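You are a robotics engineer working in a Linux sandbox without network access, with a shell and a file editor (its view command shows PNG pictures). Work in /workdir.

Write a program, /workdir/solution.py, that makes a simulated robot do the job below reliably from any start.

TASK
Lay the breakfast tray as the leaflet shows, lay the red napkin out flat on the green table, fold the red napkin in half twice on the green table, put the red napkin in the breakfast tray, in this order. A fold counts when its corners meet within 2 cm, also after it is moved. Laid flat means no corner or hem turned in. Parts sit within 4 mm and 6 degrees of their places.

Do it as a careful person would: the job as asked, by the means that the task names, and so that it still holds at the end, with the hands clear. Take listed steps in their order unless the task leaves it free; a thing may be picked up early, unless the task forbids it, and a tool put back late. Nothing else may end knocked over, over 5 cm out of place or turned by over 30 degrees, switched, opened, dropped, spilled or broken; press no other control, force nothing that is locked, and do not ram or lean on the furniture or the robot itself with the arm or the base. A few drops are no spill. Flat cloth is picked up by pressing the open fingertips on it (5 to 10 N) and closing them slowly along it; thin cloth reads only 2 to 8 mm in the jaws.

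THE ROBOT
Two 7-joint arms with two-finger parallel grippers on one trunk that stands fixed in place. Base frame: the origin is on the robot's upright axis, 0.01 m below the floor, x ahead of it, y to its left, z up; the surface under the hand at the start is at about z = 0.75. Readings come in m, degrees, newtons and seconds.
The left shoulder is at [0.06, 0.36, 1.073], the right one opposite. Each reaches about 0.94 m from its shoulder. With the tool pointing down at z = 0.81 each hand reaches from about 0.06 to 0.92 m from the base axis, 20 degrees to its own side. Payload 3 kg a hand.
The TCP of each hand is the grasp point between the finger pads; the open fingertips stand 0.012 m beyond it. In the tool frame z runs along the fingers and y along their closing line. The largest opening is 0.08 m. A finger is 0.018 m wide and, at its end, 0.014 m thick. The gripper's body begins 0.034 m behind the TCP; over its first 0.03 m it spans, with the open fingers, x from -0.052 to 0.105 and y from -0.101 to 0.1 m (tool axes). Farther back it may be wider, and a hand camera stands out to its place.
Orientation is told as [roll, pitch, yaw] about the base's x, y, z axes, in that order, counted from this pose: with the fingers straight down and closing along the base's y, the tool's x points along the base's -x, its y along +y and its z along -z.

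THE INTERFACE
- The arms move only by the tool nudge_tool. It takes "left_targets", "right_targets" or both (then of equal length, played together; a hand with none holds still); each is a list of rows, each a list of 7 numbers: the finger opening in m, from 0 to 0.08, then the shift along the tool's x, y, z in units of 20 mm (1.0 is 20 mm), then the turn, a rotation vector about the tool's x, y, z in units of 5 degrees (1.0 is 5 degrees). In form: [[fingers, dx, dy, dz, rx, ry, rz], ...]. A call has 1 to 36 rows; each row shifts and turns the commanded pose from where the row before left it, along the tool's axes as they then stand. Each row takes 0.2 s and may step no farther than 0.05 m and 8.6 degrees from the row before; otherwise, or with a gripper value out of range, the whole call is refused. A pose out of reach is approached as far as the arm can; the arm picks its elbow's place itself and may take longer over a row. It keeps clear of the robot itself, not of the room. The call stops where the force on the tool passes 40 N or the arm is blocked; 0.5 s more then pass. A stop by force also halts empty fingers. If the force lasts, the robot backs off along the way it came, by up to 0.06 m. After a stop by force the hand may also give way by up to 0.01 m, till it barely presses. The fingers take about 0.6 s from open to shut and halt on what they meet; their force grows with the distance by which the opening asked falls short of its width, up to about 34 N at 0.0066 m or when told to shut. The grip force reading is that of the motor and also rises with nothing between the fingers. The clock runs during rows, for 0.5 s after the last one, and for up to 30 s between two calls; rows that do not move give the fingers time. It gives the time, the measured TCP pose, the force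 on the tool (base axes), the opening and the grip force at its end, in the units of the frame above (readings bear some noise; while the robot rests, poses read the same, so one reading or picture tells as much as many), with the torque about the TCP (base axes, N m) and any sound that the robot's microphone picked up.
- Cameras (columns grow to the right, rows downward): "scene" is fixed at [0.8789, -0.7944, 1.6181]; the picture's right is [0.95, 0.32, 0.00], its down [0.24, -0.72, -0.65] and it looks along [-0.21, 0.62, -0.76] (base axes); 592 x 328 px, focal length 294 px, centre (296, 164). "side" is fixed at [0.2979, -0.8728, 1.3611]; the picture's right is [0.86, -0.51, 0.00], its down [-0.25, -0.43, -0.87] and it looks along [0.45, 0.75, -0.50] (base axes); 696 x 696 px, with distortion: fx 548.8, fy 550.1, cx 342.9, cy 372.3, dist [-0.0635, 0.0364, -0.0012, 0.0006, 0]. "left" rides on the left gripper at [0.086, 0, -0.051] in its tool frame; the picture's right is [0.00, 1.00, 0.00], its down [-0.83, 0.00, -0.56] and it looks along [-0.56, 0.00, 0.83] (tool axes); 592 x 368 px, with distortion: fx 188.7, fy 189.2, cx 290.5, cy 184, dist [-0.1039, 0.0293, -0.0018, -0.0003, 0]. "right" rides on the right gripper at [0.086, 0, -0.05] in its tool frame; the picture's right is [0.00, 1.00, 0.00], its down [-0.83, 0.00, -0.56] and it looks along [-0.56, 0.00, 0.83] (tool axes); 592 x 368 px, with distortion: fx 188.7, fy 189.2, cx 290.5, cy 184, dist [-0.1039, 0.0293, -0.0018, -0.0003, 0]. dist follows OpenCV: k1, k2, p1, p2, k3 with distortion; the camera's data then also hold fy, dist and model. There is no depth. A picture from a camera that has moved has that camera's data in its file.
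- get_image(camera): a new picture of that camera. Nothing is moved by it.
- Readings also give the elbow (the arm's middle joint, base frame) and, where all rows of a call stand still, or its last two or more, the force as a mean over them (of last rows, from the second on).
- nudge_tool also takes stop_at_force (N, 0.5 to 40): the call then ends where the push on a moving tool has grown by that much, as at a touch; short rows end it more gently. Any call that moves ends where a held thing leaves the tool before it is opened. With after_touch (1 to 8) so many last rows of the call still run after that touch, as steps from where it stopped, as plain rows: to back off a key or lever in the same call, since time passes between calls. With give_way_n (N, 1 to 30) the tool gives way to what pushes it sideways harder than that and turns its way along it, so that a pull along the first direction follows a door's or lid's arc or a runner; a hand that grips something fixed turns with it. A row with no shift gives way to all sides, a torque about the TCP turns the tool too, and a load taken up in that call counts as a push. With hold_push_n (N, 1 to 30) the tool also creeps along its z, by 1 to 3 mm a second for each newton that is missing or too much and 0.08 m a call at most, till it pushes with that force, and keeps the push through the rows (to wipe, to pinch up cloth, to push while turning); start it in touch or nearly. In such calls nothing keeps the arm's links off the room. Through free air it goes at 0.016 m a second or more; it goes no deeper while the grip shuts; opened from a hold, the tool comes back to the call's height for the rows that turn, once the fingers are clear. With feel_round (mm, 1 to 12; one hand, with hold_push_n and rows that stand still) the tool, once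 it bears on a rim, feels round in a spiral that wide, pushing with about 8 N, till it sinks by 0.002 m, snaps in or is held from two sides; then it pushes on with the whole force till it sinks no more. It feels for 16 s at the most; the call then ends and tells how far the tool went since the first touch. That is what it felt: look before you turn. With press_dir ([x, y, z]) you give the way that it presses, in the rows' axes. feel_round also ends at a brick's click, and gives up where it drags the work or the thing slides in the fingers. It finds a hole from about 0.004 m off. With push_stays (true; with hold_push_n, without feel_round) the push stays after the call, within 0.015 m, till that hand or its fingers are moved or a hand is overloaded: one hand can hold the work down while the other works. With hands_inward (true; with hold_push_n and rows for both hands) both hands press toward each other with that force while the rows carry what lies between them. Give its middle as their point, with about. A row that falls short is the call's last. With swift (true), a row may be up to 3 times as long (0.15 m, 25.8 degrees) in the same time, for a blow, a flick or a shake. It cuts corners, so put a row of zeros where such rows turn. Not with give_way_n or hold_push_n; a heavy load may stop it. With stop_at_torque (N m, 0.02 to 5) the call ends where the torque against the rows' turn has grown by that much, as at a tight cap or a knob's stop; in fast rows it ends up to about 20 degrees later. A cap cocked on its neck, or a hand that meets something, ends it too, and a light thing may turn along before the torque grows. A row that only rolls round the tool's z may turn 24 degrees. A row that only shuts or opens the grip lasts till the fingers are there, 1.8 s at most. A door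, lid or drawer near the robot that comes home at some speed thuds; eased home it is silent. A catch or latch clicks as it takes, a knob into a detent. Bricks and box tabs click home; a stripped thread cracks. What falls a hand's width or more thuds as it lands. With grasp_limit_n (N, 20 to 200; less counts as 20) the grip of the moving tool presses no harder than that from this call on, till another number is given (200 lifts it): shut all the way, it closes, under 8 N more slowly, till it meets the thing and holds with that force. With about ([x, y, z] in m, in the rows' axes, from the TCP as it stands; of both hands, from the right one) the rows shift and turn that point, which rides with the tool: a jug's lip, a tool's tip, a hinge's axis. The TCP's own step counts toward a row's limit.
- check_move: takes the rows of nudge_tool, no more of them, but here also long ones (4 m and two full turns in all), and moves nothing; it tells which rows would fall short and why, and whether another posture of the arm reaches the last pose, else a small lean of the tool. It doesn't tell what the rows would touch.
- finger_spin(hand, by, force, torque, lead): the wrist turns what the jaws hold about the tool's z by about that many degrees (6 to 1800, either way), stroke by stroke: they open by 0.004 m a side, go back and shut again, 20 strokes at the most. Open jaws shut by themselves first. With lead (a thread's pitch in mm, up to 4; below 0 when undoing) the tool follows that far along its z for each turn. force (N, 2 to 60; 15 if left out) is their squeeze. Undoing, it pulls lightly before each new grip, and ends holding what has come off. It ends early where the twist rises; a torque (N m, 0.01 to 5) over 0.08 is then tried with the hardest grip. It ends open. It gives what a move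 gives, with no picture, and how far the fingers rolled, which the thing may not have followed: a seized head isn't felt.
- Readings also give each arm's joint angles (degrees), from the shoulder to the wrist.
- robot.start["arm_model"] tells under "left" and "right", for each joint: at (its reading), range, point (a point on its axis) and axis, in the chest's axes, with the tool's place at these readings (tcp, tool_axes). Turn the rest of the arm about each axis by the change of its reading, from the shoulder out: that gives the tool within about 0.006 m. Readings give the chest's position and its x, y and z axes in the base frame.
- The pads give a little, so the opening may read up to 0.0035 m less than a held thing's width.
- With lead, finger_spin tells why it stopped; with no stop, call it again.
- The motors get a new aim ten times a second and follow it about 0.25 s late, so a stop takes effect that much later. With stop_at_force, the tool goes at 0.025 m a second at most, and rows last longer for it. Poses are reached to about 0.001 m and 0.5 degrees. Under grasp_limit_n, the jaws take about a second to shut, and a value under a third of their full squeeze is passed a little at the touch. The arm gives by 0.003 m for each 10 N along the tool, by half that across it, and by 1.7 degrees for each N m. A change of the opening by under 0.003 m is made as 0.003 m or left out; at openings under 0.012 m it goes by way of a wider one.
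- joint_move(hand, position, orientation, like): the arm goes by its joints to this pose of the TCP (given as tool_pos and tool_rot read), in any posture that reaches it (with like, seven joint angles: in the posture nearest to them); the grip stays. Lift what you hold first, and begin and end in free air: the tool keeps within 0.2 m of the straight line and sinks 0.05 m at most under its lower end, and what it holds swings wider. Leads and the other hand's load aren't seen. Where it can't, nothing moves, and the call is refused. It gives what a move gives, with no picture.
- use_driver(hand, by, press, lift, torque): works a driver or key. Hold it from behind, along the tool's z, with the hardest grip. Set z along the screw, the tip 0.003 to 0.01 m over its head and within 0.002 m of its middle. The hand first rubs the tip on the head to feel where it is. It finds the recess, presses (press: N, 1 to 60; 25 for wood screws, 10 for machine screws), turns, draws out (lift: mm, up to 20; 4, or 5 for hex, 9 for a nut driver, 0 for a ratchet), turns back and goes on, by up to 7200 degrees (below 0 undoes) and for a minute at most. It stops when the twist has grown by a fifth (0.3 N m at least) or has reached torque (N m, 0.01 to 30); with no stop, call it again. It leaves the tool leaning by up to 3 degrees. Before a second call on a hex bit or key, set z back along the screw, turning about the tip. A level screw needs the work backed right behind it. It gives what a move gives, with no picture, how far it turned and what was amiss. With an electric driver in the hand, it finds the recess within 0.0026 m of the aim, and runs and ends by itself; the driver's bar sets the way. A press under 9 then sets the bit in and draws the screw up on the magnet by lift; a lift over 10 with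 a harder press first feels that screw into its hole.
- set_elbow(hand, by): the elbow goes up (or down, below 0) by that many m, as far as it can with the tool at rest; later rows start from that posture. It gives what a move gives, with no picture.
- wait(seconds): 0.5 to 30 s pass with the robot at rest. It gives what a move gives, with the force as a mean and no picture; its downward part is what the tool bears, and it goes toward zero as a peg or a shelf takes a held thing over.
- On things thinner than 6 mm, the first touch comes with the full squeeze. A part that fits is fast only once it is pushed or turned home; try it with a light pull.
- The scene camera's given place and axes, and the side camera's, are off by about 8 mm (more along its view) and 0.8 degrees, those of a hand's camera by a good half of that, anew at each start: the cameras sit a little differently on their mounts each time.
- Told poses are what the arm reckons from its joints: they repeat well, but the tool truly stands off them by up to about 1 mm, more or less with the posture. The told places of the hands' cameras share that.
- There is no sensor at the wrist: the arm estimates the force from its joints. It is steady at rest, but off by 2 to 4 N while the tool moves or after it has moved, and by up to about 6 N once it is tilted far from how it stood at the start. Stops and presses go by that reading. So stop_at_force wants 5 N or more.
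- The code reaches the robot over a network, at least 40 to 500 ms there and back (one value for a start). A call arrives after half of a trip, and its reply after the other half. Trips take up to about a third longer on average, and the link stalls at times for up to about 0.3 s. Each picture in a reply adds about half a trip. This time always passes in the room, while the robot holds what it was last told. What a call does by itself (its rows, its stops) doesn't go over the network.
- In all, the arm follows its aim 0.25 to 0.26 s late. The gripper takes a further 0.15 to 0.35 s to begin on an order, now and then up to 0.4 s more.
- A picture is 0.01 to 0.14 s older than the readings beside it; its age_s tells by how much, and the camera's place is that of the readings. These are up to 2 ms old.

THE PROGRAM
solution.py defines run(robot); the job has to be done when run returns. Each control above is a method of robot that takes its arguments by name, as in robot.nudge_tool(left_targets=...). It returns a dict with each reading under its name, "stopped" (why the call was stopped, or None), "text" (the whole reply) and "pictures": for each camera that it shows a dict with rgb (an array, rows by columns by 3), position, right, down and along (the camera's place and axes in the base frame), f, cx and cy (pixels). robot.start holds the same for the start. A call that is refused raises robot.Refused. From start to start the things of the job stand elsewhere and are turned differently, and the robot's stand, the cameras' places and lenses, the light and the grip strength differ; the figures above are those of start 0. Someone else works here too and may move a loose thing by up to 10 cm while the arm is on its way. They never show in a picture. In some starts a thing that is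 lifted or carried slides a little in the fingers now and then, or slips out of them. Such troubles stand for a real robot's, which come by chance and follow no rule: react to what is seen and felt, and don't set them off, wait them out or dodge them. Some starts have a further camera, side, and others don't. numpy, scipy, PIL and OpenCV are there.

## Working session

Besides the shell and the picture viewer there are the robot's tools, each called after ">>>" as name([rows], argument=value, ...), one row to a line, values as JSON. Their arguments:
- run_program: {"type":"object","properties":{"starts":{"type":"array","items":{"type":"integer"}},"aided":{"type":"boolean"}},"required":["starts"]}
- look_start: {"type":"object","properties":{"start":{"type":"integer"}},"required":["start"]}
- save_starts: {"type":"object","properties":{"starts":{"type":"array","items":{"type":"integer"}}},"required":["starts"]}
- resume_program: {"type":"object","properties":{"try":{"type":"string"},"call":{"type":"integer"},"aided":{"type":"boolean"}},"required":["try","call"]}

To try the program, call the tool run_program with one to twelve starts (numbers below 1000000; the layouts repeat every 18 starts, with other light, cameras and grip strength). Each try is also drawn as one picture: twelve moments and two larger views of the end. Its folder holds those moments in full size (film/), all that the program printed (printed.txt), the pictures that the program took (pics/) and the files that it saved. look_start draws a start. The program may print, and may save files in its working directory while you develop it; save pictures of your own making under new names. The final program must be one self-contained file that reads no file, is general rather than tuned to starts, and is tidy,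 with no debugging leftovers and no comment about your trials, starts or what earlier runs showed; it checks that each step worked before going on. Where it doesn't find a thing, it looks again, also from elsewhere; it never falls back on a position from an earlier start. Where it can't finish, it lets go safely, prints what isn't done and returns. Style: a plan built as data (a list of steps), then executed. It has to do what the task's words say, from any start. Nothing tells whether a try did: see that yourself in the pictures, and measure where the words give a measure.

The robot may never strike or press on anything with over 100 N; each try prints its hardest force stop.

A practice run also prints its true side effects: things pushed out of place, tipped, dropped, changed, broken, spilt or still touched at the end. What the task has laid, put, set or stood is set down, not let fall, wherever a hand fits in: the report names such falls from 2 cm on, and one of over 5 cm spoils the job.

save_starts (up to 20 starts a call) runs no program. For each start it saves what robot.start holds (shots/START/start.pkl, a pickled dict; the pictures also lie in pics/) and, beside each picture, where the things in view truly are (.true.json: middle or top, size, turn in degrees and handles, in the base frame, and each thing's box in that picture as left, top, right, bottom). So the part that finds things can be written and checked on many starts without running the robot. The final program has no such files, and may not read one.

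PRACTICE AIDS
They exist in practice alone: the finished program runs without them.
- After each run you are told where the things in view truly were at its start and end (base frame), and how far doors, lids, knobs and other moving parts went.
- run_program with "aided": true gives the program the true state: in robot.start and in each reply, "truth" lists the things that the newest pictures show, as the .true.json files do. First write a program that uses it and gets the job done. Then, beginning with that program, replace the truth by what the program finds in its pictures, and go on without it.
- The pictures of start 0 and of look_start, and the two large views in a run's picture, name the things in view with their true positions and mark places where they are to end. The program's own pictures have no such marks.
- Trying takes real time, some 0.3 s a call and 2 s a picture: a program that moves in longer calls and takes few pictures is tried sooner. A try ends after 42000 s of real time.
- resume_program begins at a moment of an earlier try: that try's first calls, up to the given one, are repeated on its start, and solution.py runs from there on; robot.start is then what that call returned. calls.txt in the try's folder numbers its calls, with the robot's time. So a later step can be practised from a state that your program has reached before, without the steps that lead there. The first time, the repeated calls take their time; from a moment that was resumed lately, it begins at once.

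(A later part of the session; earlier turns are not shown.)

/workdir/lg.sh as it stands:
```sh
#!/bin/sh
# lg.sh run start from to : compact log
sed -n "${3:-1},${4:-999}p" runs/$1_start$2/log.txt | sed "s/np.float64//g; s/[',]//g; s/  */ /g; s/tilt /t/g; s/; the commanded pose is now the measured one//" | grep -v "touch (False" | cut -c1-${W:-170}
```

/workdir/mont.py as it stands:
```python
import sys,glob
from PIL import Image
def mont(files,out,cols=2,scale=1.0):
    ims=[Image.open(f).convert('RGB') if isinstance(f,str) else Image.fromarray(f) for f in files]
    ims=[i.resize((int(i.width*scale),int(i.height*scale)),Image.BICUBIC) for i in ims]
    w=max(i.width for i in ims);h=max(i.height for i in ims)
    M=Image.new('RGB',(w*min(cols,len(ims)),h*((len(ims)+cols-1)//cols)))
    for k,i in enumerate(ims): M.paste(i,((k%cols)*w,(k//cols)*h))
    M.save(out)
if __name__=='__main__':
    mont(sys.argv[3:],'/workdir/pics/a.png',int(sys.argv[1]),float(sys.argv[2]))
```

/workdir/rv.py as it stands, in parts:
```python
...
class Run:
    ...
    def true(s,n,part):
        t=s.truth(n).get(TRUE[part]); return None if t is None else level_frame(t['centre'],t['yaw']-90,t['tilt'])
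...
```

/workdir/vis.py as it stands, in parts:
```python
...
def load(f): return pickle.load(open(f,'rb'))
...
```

```bash
cd /workdir && cat dev/debug.py dev/r1.py && python -c "import mujoco; print(mujoco.__version__)"; nproc; free -g; which gcc g++ cc clang; python -c "import numba"; pip list 2>/dev/null
```

```text
# ======== development only ========
import pickle, time, traceback
np.set_printoptions(precision=4, suppress=True, linewidth=200)
TRUE = dict(zip(PARTS, ['blue juice glass', 'white egg cup', 'small honey jar', 'salt shaker', 'white egg']))
class Spy:
    me = None
    def __init__(s, robot):
        s.r = robot; s.start = robot.start; s.Refused = robot.Refused; s.n = 0; s.t = 0; s.truth = {}; Spy.me = s; s.last = None; s.pics = {}; s.f = open('log.txt', 'w'); s.t0 = time.time()
    def __getattr__(s, name):
        def call(**kw):
            r = getattr(s.r, name)(**kw); s.n += 1
            if 'time_s' in r: s.t = r['time_s']; s.last = r
            for t in r.get('truth') or []: s.truth[t['name'] + ('_top' if 'top' in t else '')] = t
            ex = [l for l in r['text'].split('\n') if not l.startswith(('left_', 'right_', 'chest', 'time_s', 'left joints', 'right joints', 'taken')) and 'as much as was asked' not in l]
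            if ex and name != 'check_move': log('  !', name, str(ex)[:260])
            if name == 'get_image':
                c = kw['camera']; s.pics[s.n] = dict({k: v for k, v in r['pictures'][c].items() if k != 'rgb'}, cam=c, truth=dict(s.truth), read={k: v for k, v in (s.last or {}).items() if k not in ('text', 'truth', 'pictures')})
            return r
        return call
def log(*a):
    print(f'[{Spy.me.n} {Spy.me.t:.0f}s]', *a, file=Spy.me.f, flush=True)
def true_frame(part):
    t = Spy.me.truth.get(TRUE[part])
    return None if t is None else level_frame(t['centre'], t['yaw'] - 90, t['tilt'])
def fr(f): return None if f is None else f'{(f[:3, 3] * 1e3).round(1)} tilt {angle_between(f[:3, 2], UP):.1f}@{bearing(f[:, 2]):.0f}'
def trace(name, after=None, before=None, owner=None):
    fn = getattr(owner, name) if owner else globals()[name]
    def w(*a, **k):
        if before: log(name, '>', before(*a, **k))
        try: r = fn(*a, **k)
        except Setback as e:
            if not getattr(e, 'seen', 0): log('SETBACK in', name, e); e.seen = 1
            raise
        if after: log(name, after(r, *a, **k))
        return r
    setattr(owner, name, w) if owner else globals().__setitem__(name, w)
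def true_held(b, hand, part):
    t = true_frame(part)
    return None if t is None else inverse(tool_frame(b.arms.measured(hand))) @ t
trace('locate', lambda r, b, p: (p.name, [q.name[:5] for q in b.parts], fr(b.parts[p]), fr(true_frame(p))))
trace('plan_transfer', lambda r, b, p, g: (r.hand, round(float(r.cost), 1), r.take.round(3).tolist(), r.give.round(3).tolist(), 'direct' if r.goal is g else 'relay'))
trace('pick_up', lambda r, b, h, p, t: (fr(r), fr(true_held(b, h, p)), b.arms.opening(h)))
trace('check_hold', lambda r, b, h, p, held, v: ('same' if r is held else 'SLID ' + fr(r), fr(true_held(b, h, p)), b.arms.opening(h)))
trace('touch', lambda r, a, h, g, *x: (r, ((a.measured(h) - g)[:3] * 1e3).round(1).tolist(), a.force(h).tolist()), owner=Arms)
trace('seen_in_seat', lambda r, b, p, pl, h: ('goal', fr(seat(b, p, pl)), 'seen', fr(r), 'true', fr(true_frame(p))))
trace('lay_part')
BENCH = []
_init = Bench.__init__
def _keep(self, robot): _init(self, robot); BENCH.append(self)
Bench.__init__ = _keep
def spied(fn):
    def run(robot):
        spy = Spy(robot)
        try: fn(spy)
        except Exception: log(traceback.format_exc()); print(traceback.format_exc()[-400:])
        finally:
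            b = BENCH[-1]
            log('END real', round(time.time() - spy.t0))
            pickle.dump(dict(pics=spy.pics, mount={h: (m.told, m.error) for h, m in b.arms.mount.items()}, table=b.table, half=b.table_half, tray=b.tray), open('data.pkl', 'wb'))
    return run
@spied
def run(robot):
    b = Bench(robot); b.get_bearings(); log('top', b.top, Spy.me.truth['green table_top'], fr(b.tray), bearing(b.table[:, 0]))
    for part, place in zip(PARTS, (0, 1, 2, 3, CUP)):
        for k in range(6):
            try: lay_part(b, part, place); break
            except Setback as e:
                print(e)
                b.arms.jaws(dict.fromkeys(HANDS, OPEN))
        else: return
    b.arms.jaws(dict.fromkeys(HANDS, OPEN))
    b.survey(STANDPOINTS[0]); print('laid')
3.10.0
2
               total        used        free      shared  buff/cache   available
Mem:               3           0           3           0           0           3
Swap:              0           0           0which: no gcc in (/usr/local/sbin:/usr/local/bin:/usr/sbin:/usr/bin:/sbin:/bin)
which: no g++ in (/usr/local/sbin:/usr/local/bin:/usr/sbin:/usr/bin:/sbin:/bin)
which: no cc in (/usr/local/sbin:/usr/local/bin:/usr/sbin:/usr/bin:/sbin:/bin)
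which: no clang in (/usr/local/sbin:/usr/local/bin:/usr/sbin:/usr/bin:/sbin:/bin)
Traceback (most recent call last):
  File "<string>", line 1, in <module>
    import numba
ModuleNotFoundError: No module named 'numba'
```

```bash
cd /workdir && for s in 3 12; do W=150 ./lg.sh 014 $s | grep -E "pinch|!"; done; python mont.py 2 1.2 runs/014_start8/pics/082_left.png runs/014_start8/pics/083_right.png runs/014_start8/pics/075_scene.png runs/014_start8/pics/046_left.png
```

```text
[35 72s] ! nudge_tool [heard: thud]
[40 84s] pinch [(l [-90 30 16] 2.7 [-0.0 0.0 9.0]) (r [-258 -464 340] 79.9 [1.0 2.0 2.0])]
[53 123s] pinch [(l [-125 139 15] 1.8 [0.0 -0.0 7.0]) (r [-259 -464 341] 79.9 [-1.0 0.0 0.0])]
[66 166s] pinch [(l [-160 222 15] 2.1 [-0.0 -1.0 4.0]) (r [-259 -464 340] 79.9 [1.0 0.0 1.0])]
[79 200s] pinch [(l [-184 178 15] 2.0 [2.0 -0.0 4.0]) (r [-259 -464 341] 79.9 [1.0 0.0 0.0])]
[92 238s] pinch [(l [-189 245 15] 1.8 [-2.0 4.0 11.0]) (r [-259 -464 340] 79.9 [0.0 0.0 1.0])]
[105 284s] pinch [(l [-166 178 15] 2.1 [1.0 -1.0 7.0]) (r [-259 -464 341] 79.9 [-0.0 -2.0 1.0])]
[40 82s] pinch [(l [-168 -20 15] 1.4 [-2.0 1.0 7.0]) (r [-287 -477 340] 79.9 [2.0 1.0 -0.0])]
[53 116s] pinch [(l [-193 121 16] 2.3 [-2.0 1.0 7.0]) (r [-287 -477 340] 79.9 [4.0 2.0 -1.0])]
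[66 150s] pinch [(l [-109 14 16] 1.8 [-1.0 -1.0 6.0]) (r [-287 -476 340] 79.9 [3.0 -1.0 -1.0])]
[79 190s] pinch [(l [-208 192 14] 1.4 [-1.0 0.0 7.0]) (r [-286 -477 340] 79.9 [3.0 1.0 -2.0])]
[92 228s] pinch [(l [-211 180 15] 1.6 [-1.0 1.0 8.0]) (r [-287 -477 340] 79.9 [3.0 1.0 -0.0])]
[105 267s] pinch [(l [-249 112 15] 0.0 [-2.0 -0.0 6.0]) (r [-287 -476 340] 79.9 [1.0 2.0 -1.0])]
```

View /workdir/pics/a.png

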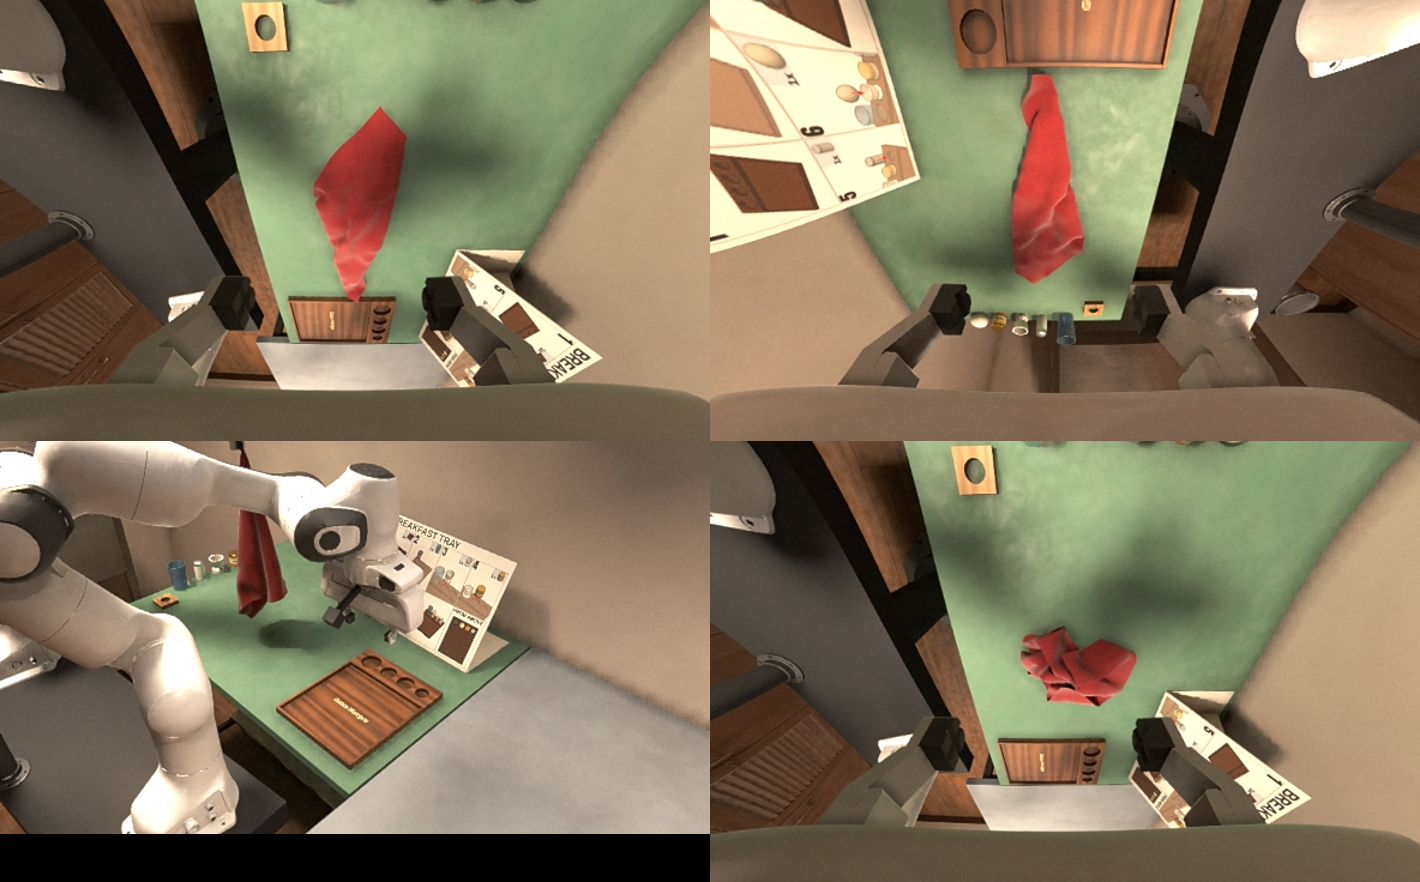

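```bash
cd /workdir && python - <<'E'
from PIL import Image
import numpy as np
from mont import mont
def c(f,b,s): return np.array(Image.open(f).convert('RGB').crop(b).resize(((b[2]-b[0])*s,(b[3]-b[1])*s),Image.LANCZOS))
mont([c('runs/014_start8/pics/082_left.png',(240,80,360,260),4),c('runs/014_start8/pics/083_right.png',(230,55,350,240),4),c('runs/014_start8/pics/075_scene.png',(160,0,280,170),4)],'pics/a.png',3)
E
python - <<'E'
import json,glob
f=sorted(glob.glob('/workdir/shots/8/pics/*true.json'))[0]
for t in (lambda j: j if isinstance(j,list) else j.get('things',j))(json.load(open(f))):
    if 'napkin' in str(t): print(t)
E
```

```text
{'name': 'red napkin', 'centre': [0.546, -0.047, 0.766], 'corners': [[0.488, -0.127, 0.763], [0.627, -0.164, 0.755], [0.689, -0.025, 0.745], [0.461, 0.038, 0.745]], 'top_z': 0.814, 'own_corners': [[0.501, 0.039, 0.745], [0.456, -0.044, 0.751], [0.526, -0.077, 0.787], [0.648, -0.014, 0.745]], 'lies_open': 0.27, 'box': [3, -22, 180, 136]}
```

View /workdir/pics/a.png

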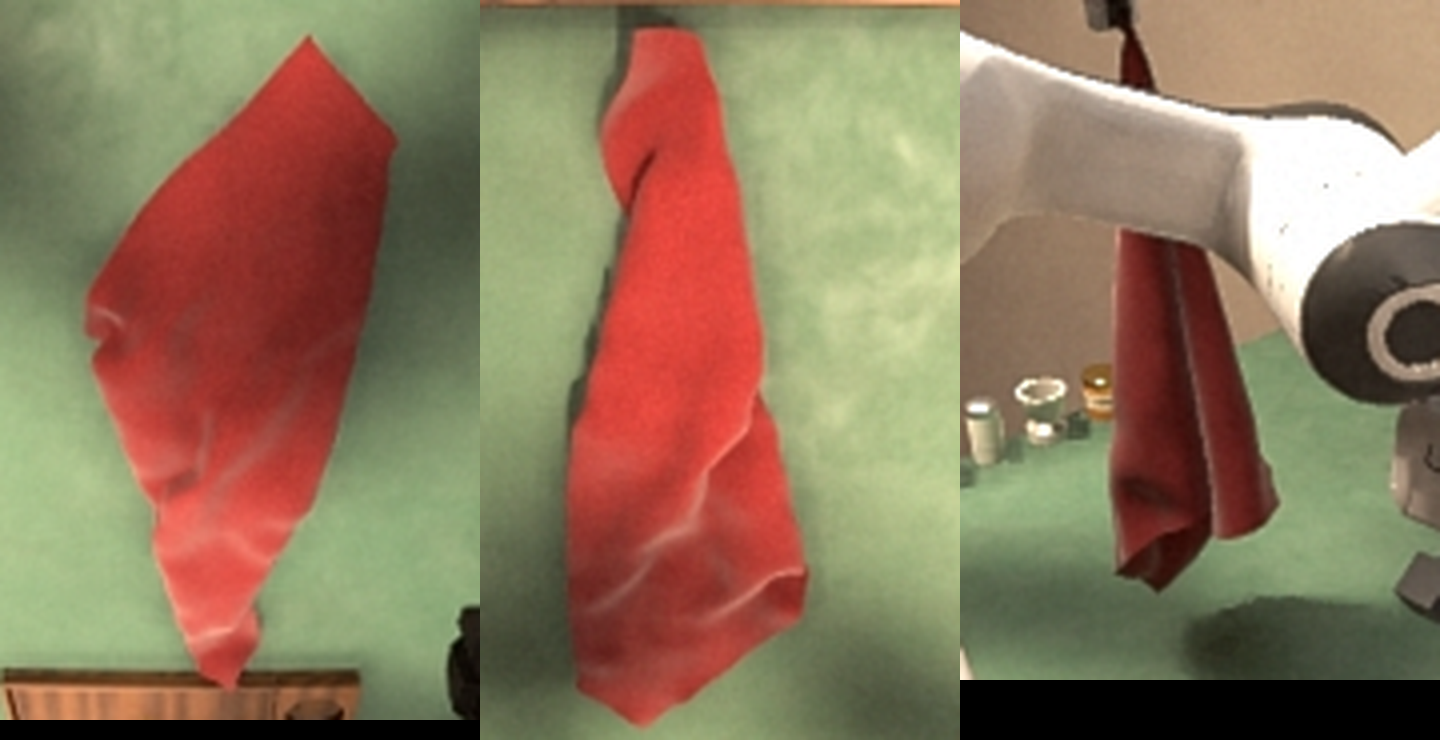

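```bash
cd /workdir && cat src/20_shapes.py | sed -n 60,129p && sed -n 1,75p src/40_world.py && sed -n 1,75p src/30_view.py
```

```text
    rims = [(circle(radius, TRAY_TOP, 28), [x, y, 0]) for x, y, radius in WELLS]
    return joined([(points + middle, tangents, BRIGHTER) for (points, tangents), middle in rims])


def tray_outline(eye):
    return joined([tray_border(eye), well_rims(eye)])


class Part:
    """A round part. Its frame has the origin at half height and z along the axis."""

    def __init__(self, name, colour, pieces, grip_height, lying, rim=True):
        """pieces: convex stretches of the profile as (radius, height) in mm; lying: (tilt, height)."""
        pieces = [0.001 * np.array(piece, float) for piece in pieces]
        self.name, self.colour, self.lying, self.rim = name, colour, lying, rim
        self.profile = np.concatenate(pieces)
        self.radius, self.height = self.profile.max(axis=0)
        self.grip = grip_height - self.height / 2
        self.skins = [np.concatenate([circle(r, z - self.height / 2, 60)[0] for r, z in piece])
                      for piece in pieces]
        self.skin = np.concatenate(self.skins)[::5]

    def width_at(self, z):
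        return 2 * np.interp(z + self.height / 2, self.profile[:, 1], self.profile[:, 0])

    def sunk(self, depth):
        """What shows of the part when it sits that deep in a hollow."""
        twin = copy(self)
        floor = [-1, -1, depth - self.height / 2]
        twin.skins, twin.skin = [np.maximum(skin, floor) for skin in self.skins], np.maximum(self.skin, floor)
        return twin

    def outline(self, eye):
        sight = unit(-eye)
        across = unit(np.cross(sight, [0.36, 0.48, 0.8]))
        plane = np.array([across, np.cross(across, sight)]).T

        def flat(points):
            return (1000 * (points - eye) @ plane / ((points - eye) @ sight)[:, None]).astype(np.float32)

        hulls = [skin[cv2.convexHull(flat(skin), returnPoints=False)[:, 0]] for skin in self.skins]
        pieces = []
        for hull in hulls:
            loop = np.vstack([hull, hull[:1]])
            run = np.r_[0, np.cumsum(norm(np.diff(flat(loop), axis=0)))]
            at = np.interp(np.linspace(0, run[-1], 56 // len(hulls), endpoint=False), run, range(len(loop)))
            k = at.astype(int)
            points = loop[k] + (loop[k + 1] - loop[k]) * (at - k)[:, None]
            steps = np.roll(points, -1, axis=0) - np.roll(points, 1, axis=0)
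            shown = np.ones(len(points), bool)
            for other in (flat(h) for h in hulls if h is not hull):
                shown &= [cv2.pointPolygonTest(other, p.tolist(), False) < 0 for p in flat(points)]
            pieces.append((points[shown], unit(steps[shown]), ANY_CHANGE))
        if self.rim and eye[2] > self.height / 2:
            pieces.append((*circle(self.profile[-1, 0], self.height / 2, 32), ANY_CHANGE))
        return joined(pieces)


EGG_PROFILE = [(21.5 * np.sin(a) * (1 + 0.125 * np.cos(a)), 28.5 * (1 - np.cos(a)))
               for a in np.linspace(0, np.pi, 31)]
GLASS = Part("juice glass", "blue", [[(25, 0), (28, 82)]], 0.066, (88, 0.0265))
CUP = Part("egg cup", "white", [[(20, 0), (20, 13), (12, 18)], [(12, 18), (20, 30), (23.5, 52)]],
           0.043, (86, 0.0217))
JAR = Part("honey jar", "gold", [[(19, 0), (21, 2), (21, 45), (20.3, 46)]], 0.036, (90, 0.021))
SHAKER = Part("salt shaker", "white", [[(16, 0), (16, 58), (10, 63), (4, 64)]], 0.046, (90, 0.016), rim=False)
EGG = Part("egg", "white", [EGG_PROFILE], 0.0335, (92, 0.0205), rim=False)
PARTS = (GLASS, CUP, JAR, SHAKER, EGG)
EGG_IN_REST = 0.036


# ---------------------------------------------------------------- finding things

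class Chart:
    """A level grid of cells with, for each colour, the number of views that show it there."""

    def __init__(self, views, where, half, cell):
        self.frame, self.half, self.cell = where, np.asarray(half, float), cell
        cells = np.indices(np.round(2 * self.half / cell).astype(int) + 1)
        self.points = self.point(np.moveaxis(cells, 0, -1))
        colours = [view.colours(self.points) for view in views]
        self.count = {name: np.sum([c[name] for c in colours], axis=0) for name in colours[0]}
        self.bare = self.count["green"] > 0
        self.covered = ~self.bare & (self.count["seen"] > 0)
        range_if_seen = [np.where(c["seen"], norm(self.points - view.eye), np.inf)
                         for c, view in zip(colours, views)]
        self.closest = {name: np.choose(np.argmin(range_if_seen, axis=0), [c[name] for c in colours])
                        for name in colours[0]}
        self.cloth = self.covered & (2 * self.count["red"] > self.count["seen"])

    def point(self, cells):
        flat = np.asarray(cells, float) * self.cell - self.half
        return placed(self.frame, np.concatenate([flat, np.zeros_like(flat[..., :1])], -1))

    def read(self, layer, points, outside=0):
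        cells = np.round((placed(inverse(self.frame), points)[..., :2] + self.half) / self.cell).astype(int)
        inside = np.clip(cells, 0, np.array(layer.shape) - 1)
        return np.where((inside == cells).all(-1), layer[inside[..., 0], inside[..., 1]], outside)

    def distance_to(self, mask):
        return ndimage.distance_transform_edt(~mask) * self.cell if mask.any() else np.ones(mask.shape)

    def opened(self, mask, radius):
        """The mask without whatever is narrower than twice the radius."""
        return mask & (self.distance_to(self.distance_to(~mask) > radius) <= radius + self.cell)

    def rectangle(self, mask):
        """The smallest rectangle round the mask: its frame, x along the short side, and half sizes."""
        corners = self.point(cv2.boxPoints(cv2.minAreaRect(np.argwhere(mask).astype(np.float32))))
        short, long = sorted(np.diff(corners[:3], axis=0), key=norm)
        return level_frame(corners.mean(axis=0), wrapped(bearing(short), 0, 180)), norm([short, long]) / 2


def patches(mask):
    """The connected patches of a mask, the largest first."""
    labels, _ = ndimage.label(mask)
    sizes = np.bincount(labels.ravel())[1:]
    return [labels == k + 1 for k in np.argsort(-sizes)[:24]]


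def square_of_shifts(reach, step):
    ticks = np.arange(-reach, reach + step / 2, step)
    return np.array(list(product(ticks, ticks, [0.0])))


def best_shift(views, shape, where, shifts):
    scores = support(views, shape, where, shifts)
    return scores.max(), shifted(where, np.r_[shifts[scores.argmax()], 0, 0, 0])


MOUNT_SPREAD = [0.006] * 3 + [0.5] * 3


def pad_term(view, error):
    return view, pad_outline, lambda x: inverse(view.mount.told @ shifted(np.eye(4), error(x)))


def calibrate_on_pads(views):
    """Find how far a hand's camera sits off its told place from where it shows the open fingers."""
    mount, outline = views[0].mount, pad_outline(None)
    errors = box(*[(-0.016, 0.016)] * 3, 0.0013)
    back = inverse(mount.told)
    pixels, out = views[0].trace(placed(back, outline.points) - errors[:, None], outline.tangents @ back[:3, :3].T)
    light = np.log(np.max([view.rgb.mean(axis=2) for view in views], axis=0) + 10)
    contrast = np.minimum(sample(light, pixels + 2.5 * out) - sample(light, pixels - 2.5 * out), 0.5)
    rough = np.r_[errors[contrast.mean(axis=1).argmax()], 0, 0, 0]
# ---------------------------------------------------------------- pictures

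class Mount:
    """Where a hand's camera is said to sit in the tool's frame, and how far off that it is."""

    def __init__(self, told):
        self.told, self.error = told, np.zeros(6)


def camera_frame(picture):
    axes = np.array([picture["right"], picture["down"], picture["along"]], float).T
    return frame(Rotation.from_matrix(axes).as_matrix(), picture["position"])


def sample(image, pixels):
    """The image's values at these (column, row) places, interpolated."""
    flat = np.clip(pixels, -9, 9999).astype(np.float32).reshape(-1, 2)
    grid = np.resize(flat, (len(flat) // 512 + 1, 512, 2))
    values = cv2.remap(image, grid, None, cv2.INTER_LINEAR, borderMode=cv2.BORDER_REPLICATE)
    return values.reshape(-1, *image.shape[2:])[:len(flat)].reshape(pixels.shape[:-1] + image.shape[2:])


class View:
    """One picture with its camera, its edges and its colours."""

    def __init__(self, picture, mount=None, gap=OPEN):
        self.rgb = np.asarray(picture["rgb"], np.float32)
        self.told, self.mount, self.gap = camera_frame(picture), mount, gap
        self.focal = np.array([picture["f"], picture.get("fy", picture["f"])], float)
        self.centre = np.array([picture["cx"], picture["cy"]], float) - 0.5
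        self.dist = np.array(picture.get("dist", np.zeros(5)), float)
        self.find_edges()
        self.find_colours()
        self.settle()

    def find_edges(self):
        r, g, b = cv2.split(np.log(cv2.GaussianBlur(self.rgb, (0, 0), 0.8) + 15))
        tones = cv2.merge([(r + g + b) / 3, 2 * (r - g), 2 * (b - g)])
        self.slopes = [cv2.Sobel(tones, cv2.CV_32F, dx, 1 - dx, scale=0.125) for dx in (1, 0)]

    def find_colours(self):
        """A mask for each colour. Tints are counted from the table's green, which takes out the cast."""
        r, g, b = cv2.split(np.log(cv2.GaussianBlur(self.rgb, (0, 0), 0.7) + 4))
        table = (g - r > 0.1) & (g - b > 0.15)
        usual = [np.median(c[table]) for c in (r - g, b - g)] if table.sum() > 500 else [-0.24, -0.3]
        red, blue = r - g - np.float32(usual[0]), b - g - np.float32(usual[1])
        green = (red < 0.2) & (abs(blue) < 0.19)
        levels = np.clip(100 + 500 * red * green, 0, 255).astype(np.uint8)
        redder = red - (cv2.medianBlur(levels, 61) - 100.0) / 500 > 0.09
        cloth = (red > 0.5) & (blue > 0.14 - 0.6 * np.maximum(red - 0.8, 0))
        masks = {"green": green, "red": cloth,
                 "foreign": (redder | ~green) & ~cloth,
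                 "blue": (blue > 0.15) & (red < blue - 0.05),
                 "gold": (red > 0.2) & (blue < -0.4),
                 "wood": (red > 0.45) & (blue < 0.14) & ~cloth,
                 "white": redder & (red < 0.6) & (blue > -0.15) & (blue < red + 0.05) | (g > np.log(250))}
        self.masks = {name: mask.astype(np.float32) for name, mask in masks.items()}

    def settle(self):
        """Take up the mount's present error: place the camera and mask the hand in its picture."""
        self.frame = self.told
        self.clear = np.zeros(self.rgb.shape[:2], np.float32)
        self.clear[3:-3, 3:-3] = 1
        if self.mount:
            self.frame = self.told @ shifted(np.eye(4), self.mount.error)
            self.tool = self.told @ inverse(self.mount.told)
            half = self.gap / 2
            pad = box((-0.0095, 0.0095), (half, half + 0.014), (-0.007, FINGERTIP))
            shank = np.vstack([box((-0.01, 0.01), (half + 0.008, half + 0.016), (-0.007, -0.005)),
                               box((-0.011, 0.011), (half + 0.004, half + 0.028), (-0.04, -0.028))])
            shapes = [points * [1, side, 1] for points in (pad, shank) for side in (1, -1)]
            shapes += [box((-0.014, 0.014), (y, y + 0.02), (-0.06, -0.034)) for y in np.arange(-0.11, 0.1, 0.02)]
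            for points in shapes:
                self.ignore(placed(self.tool, points))
        self.eye = self.frame[:3, 3]
```

```bash
cd /workdir && sed -n 1,58p src/20_shapes.py; cat ed.py
```

```text
# ---------------------------------------------------------------- shapes of the things

# An outline is what edges a shape shows to an eye: points, tangents (the inside lies to their
# left) and for each the change of colour on the way out; a cue of zeros stands for any change.
Outline = namedtuple("Outline", "points tangents cues")
ANY_CHANGE, BRIGHTER, GREENER = (0.0, 0.0, 0.0), (0.33, 0.33, 0.33), (-0.62, 1.0, 0.0)

FINGERTIP, PALM = 0.012, 0.0325
OPEN = 0.08
PAD_EDGES = 0.001 * np.array([
    [[9.3, 49.1, 9.2], [9.3, 38.8, 9.0]], [[9.2, 49.2, -6.0], [9.2, 49.4, 8.9]],
    [[-8.9, 40.0, -5.5], [-8.9, 49.3, -5.5]], [[-8.0, 40.1, 0.7], [-9.0, 40.0, -5.7]],
    [[-5.9, 39.8, 11.3], [-7.8, 39.8, 7.6]]])
HAND_BODY = np.vstack([box((-0.019, 0.019), (-0.104, 0.104), (-0.06, -0.034), 0.016),
                       box((-0.032, 0.032), (-0.104, 0.104), (-0.11, -0.07), 0.03),
                       box((-0.052, -0.03), (-0.02, 0.02), (-0.083, -0.043), 0.016),
                       box((0.06, 0.108), (-0.02, 0.02), (-0.085, -0.046), 0.016),
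                       box((-0.05, 0.05), (-0.06, 0.06), (-0.26, -0.14), 0.045)])
LINE_OF_SIGHT = np.linspace([0.08, 0, -0.045], [0.03, 0, 0.0], 8)

TRAY_HALF = np.array([0.158, 0.124])
TRAY_TOP, TRAY_FLOOR = 0.018, 0.006
TRAY_BED, TRAY_BED_HALF = np.array([-0.034, 0.0, TRAY_FLOOR]), 0.118
WELLS = [(0.121, 0.080, 0.0265), (0.121, 0.020, 0.0215), (0.121, -0.036, 0.0225), (0.121, -0.088, 0.0175)]


def joined(pieces):
    """One outline from (points, tangents, cue) pieces."""
    return Outline(*(np.concatenate([np.broadcast_to(piece[k], piece[0].shape) for piece in pieces])
                     for k in range(3)))


def finger_points(gap):
    """Points that fill the two fingers, in the tool's frame."""
    one = np.vstack([box((-0.009, 0.009), (0, 0.014), (-0.006, FINGERTIP)),
                     box((-0.01, 0.01), (0.01, 0.027), (-0.034, -0.022))]) + [0, gap / 2, 0]
    return np.vstack([one, one * [1, -1, 1]])


def pad_outline(eye):
    """The black pads of the fully open fingers, in the tool's frame."""
    pieces = []
    for (a, b), side in product(PAD_EDGES, (1, -1)):
        mirror = np.array([1, side, 1])
        pieces.append((np.linspace(a, b, 9)[2:-2] * mirror, unit(b - a) * mirror * side, BRIGHTER))
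    return joined(pieces)


def tray_border(eye):
    pieces = []
    for out in map(heading, (0, 90, 180, 270)):
        along = np.cross(UP, out)
        depth, half = abs(out[:2]) @ TRAY_HALF, abs(along[:2]) @ TRAY_HALF - 0.01
        middle = out * depth + UP * (0.0 if eye @ out > depth else TRAY_TOP)
        pieces.append((np.linspace(middle - along * half, middle + along * half, 32), along, GREENER))
    return joined(pieces)


def sub(f,a,b):
    s=open(f).read(); assert s.count(a)==1,(f,a,s.count(a)); open(f,'w').write(s.replace(a,b))
def fn(f,name,new):
    """replace the def/class `name` (top-level, or method if name starts with '.') with new text"""
    import ast
    s=open(f).read(); L=s.split('\n'); t=ast.parse(s)
    nodes=[n for n in (ast.walk(t) if name[0]=='.' else t.body) if getattr(n,'name',None)==name.lstrip('.') and isinstance(n,(ast.FunctionDef,ast.ClassDef)) and (n.col_offset>0)==(name[0]=='.')]
    assert len(nodes)==1,(name,len(nodes)); n=nodes[0]
    if new.strip(): L[n.lineno-1:n.end_lineno]=new.strip('\n').split('\n')
    else:
        e=n.end_lineno
        while e<len(L) and not L[e].strip(): e+=1
        L[n.lineno-1:e]=[]
    open(f,'w').write('\n'.join(L))
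```

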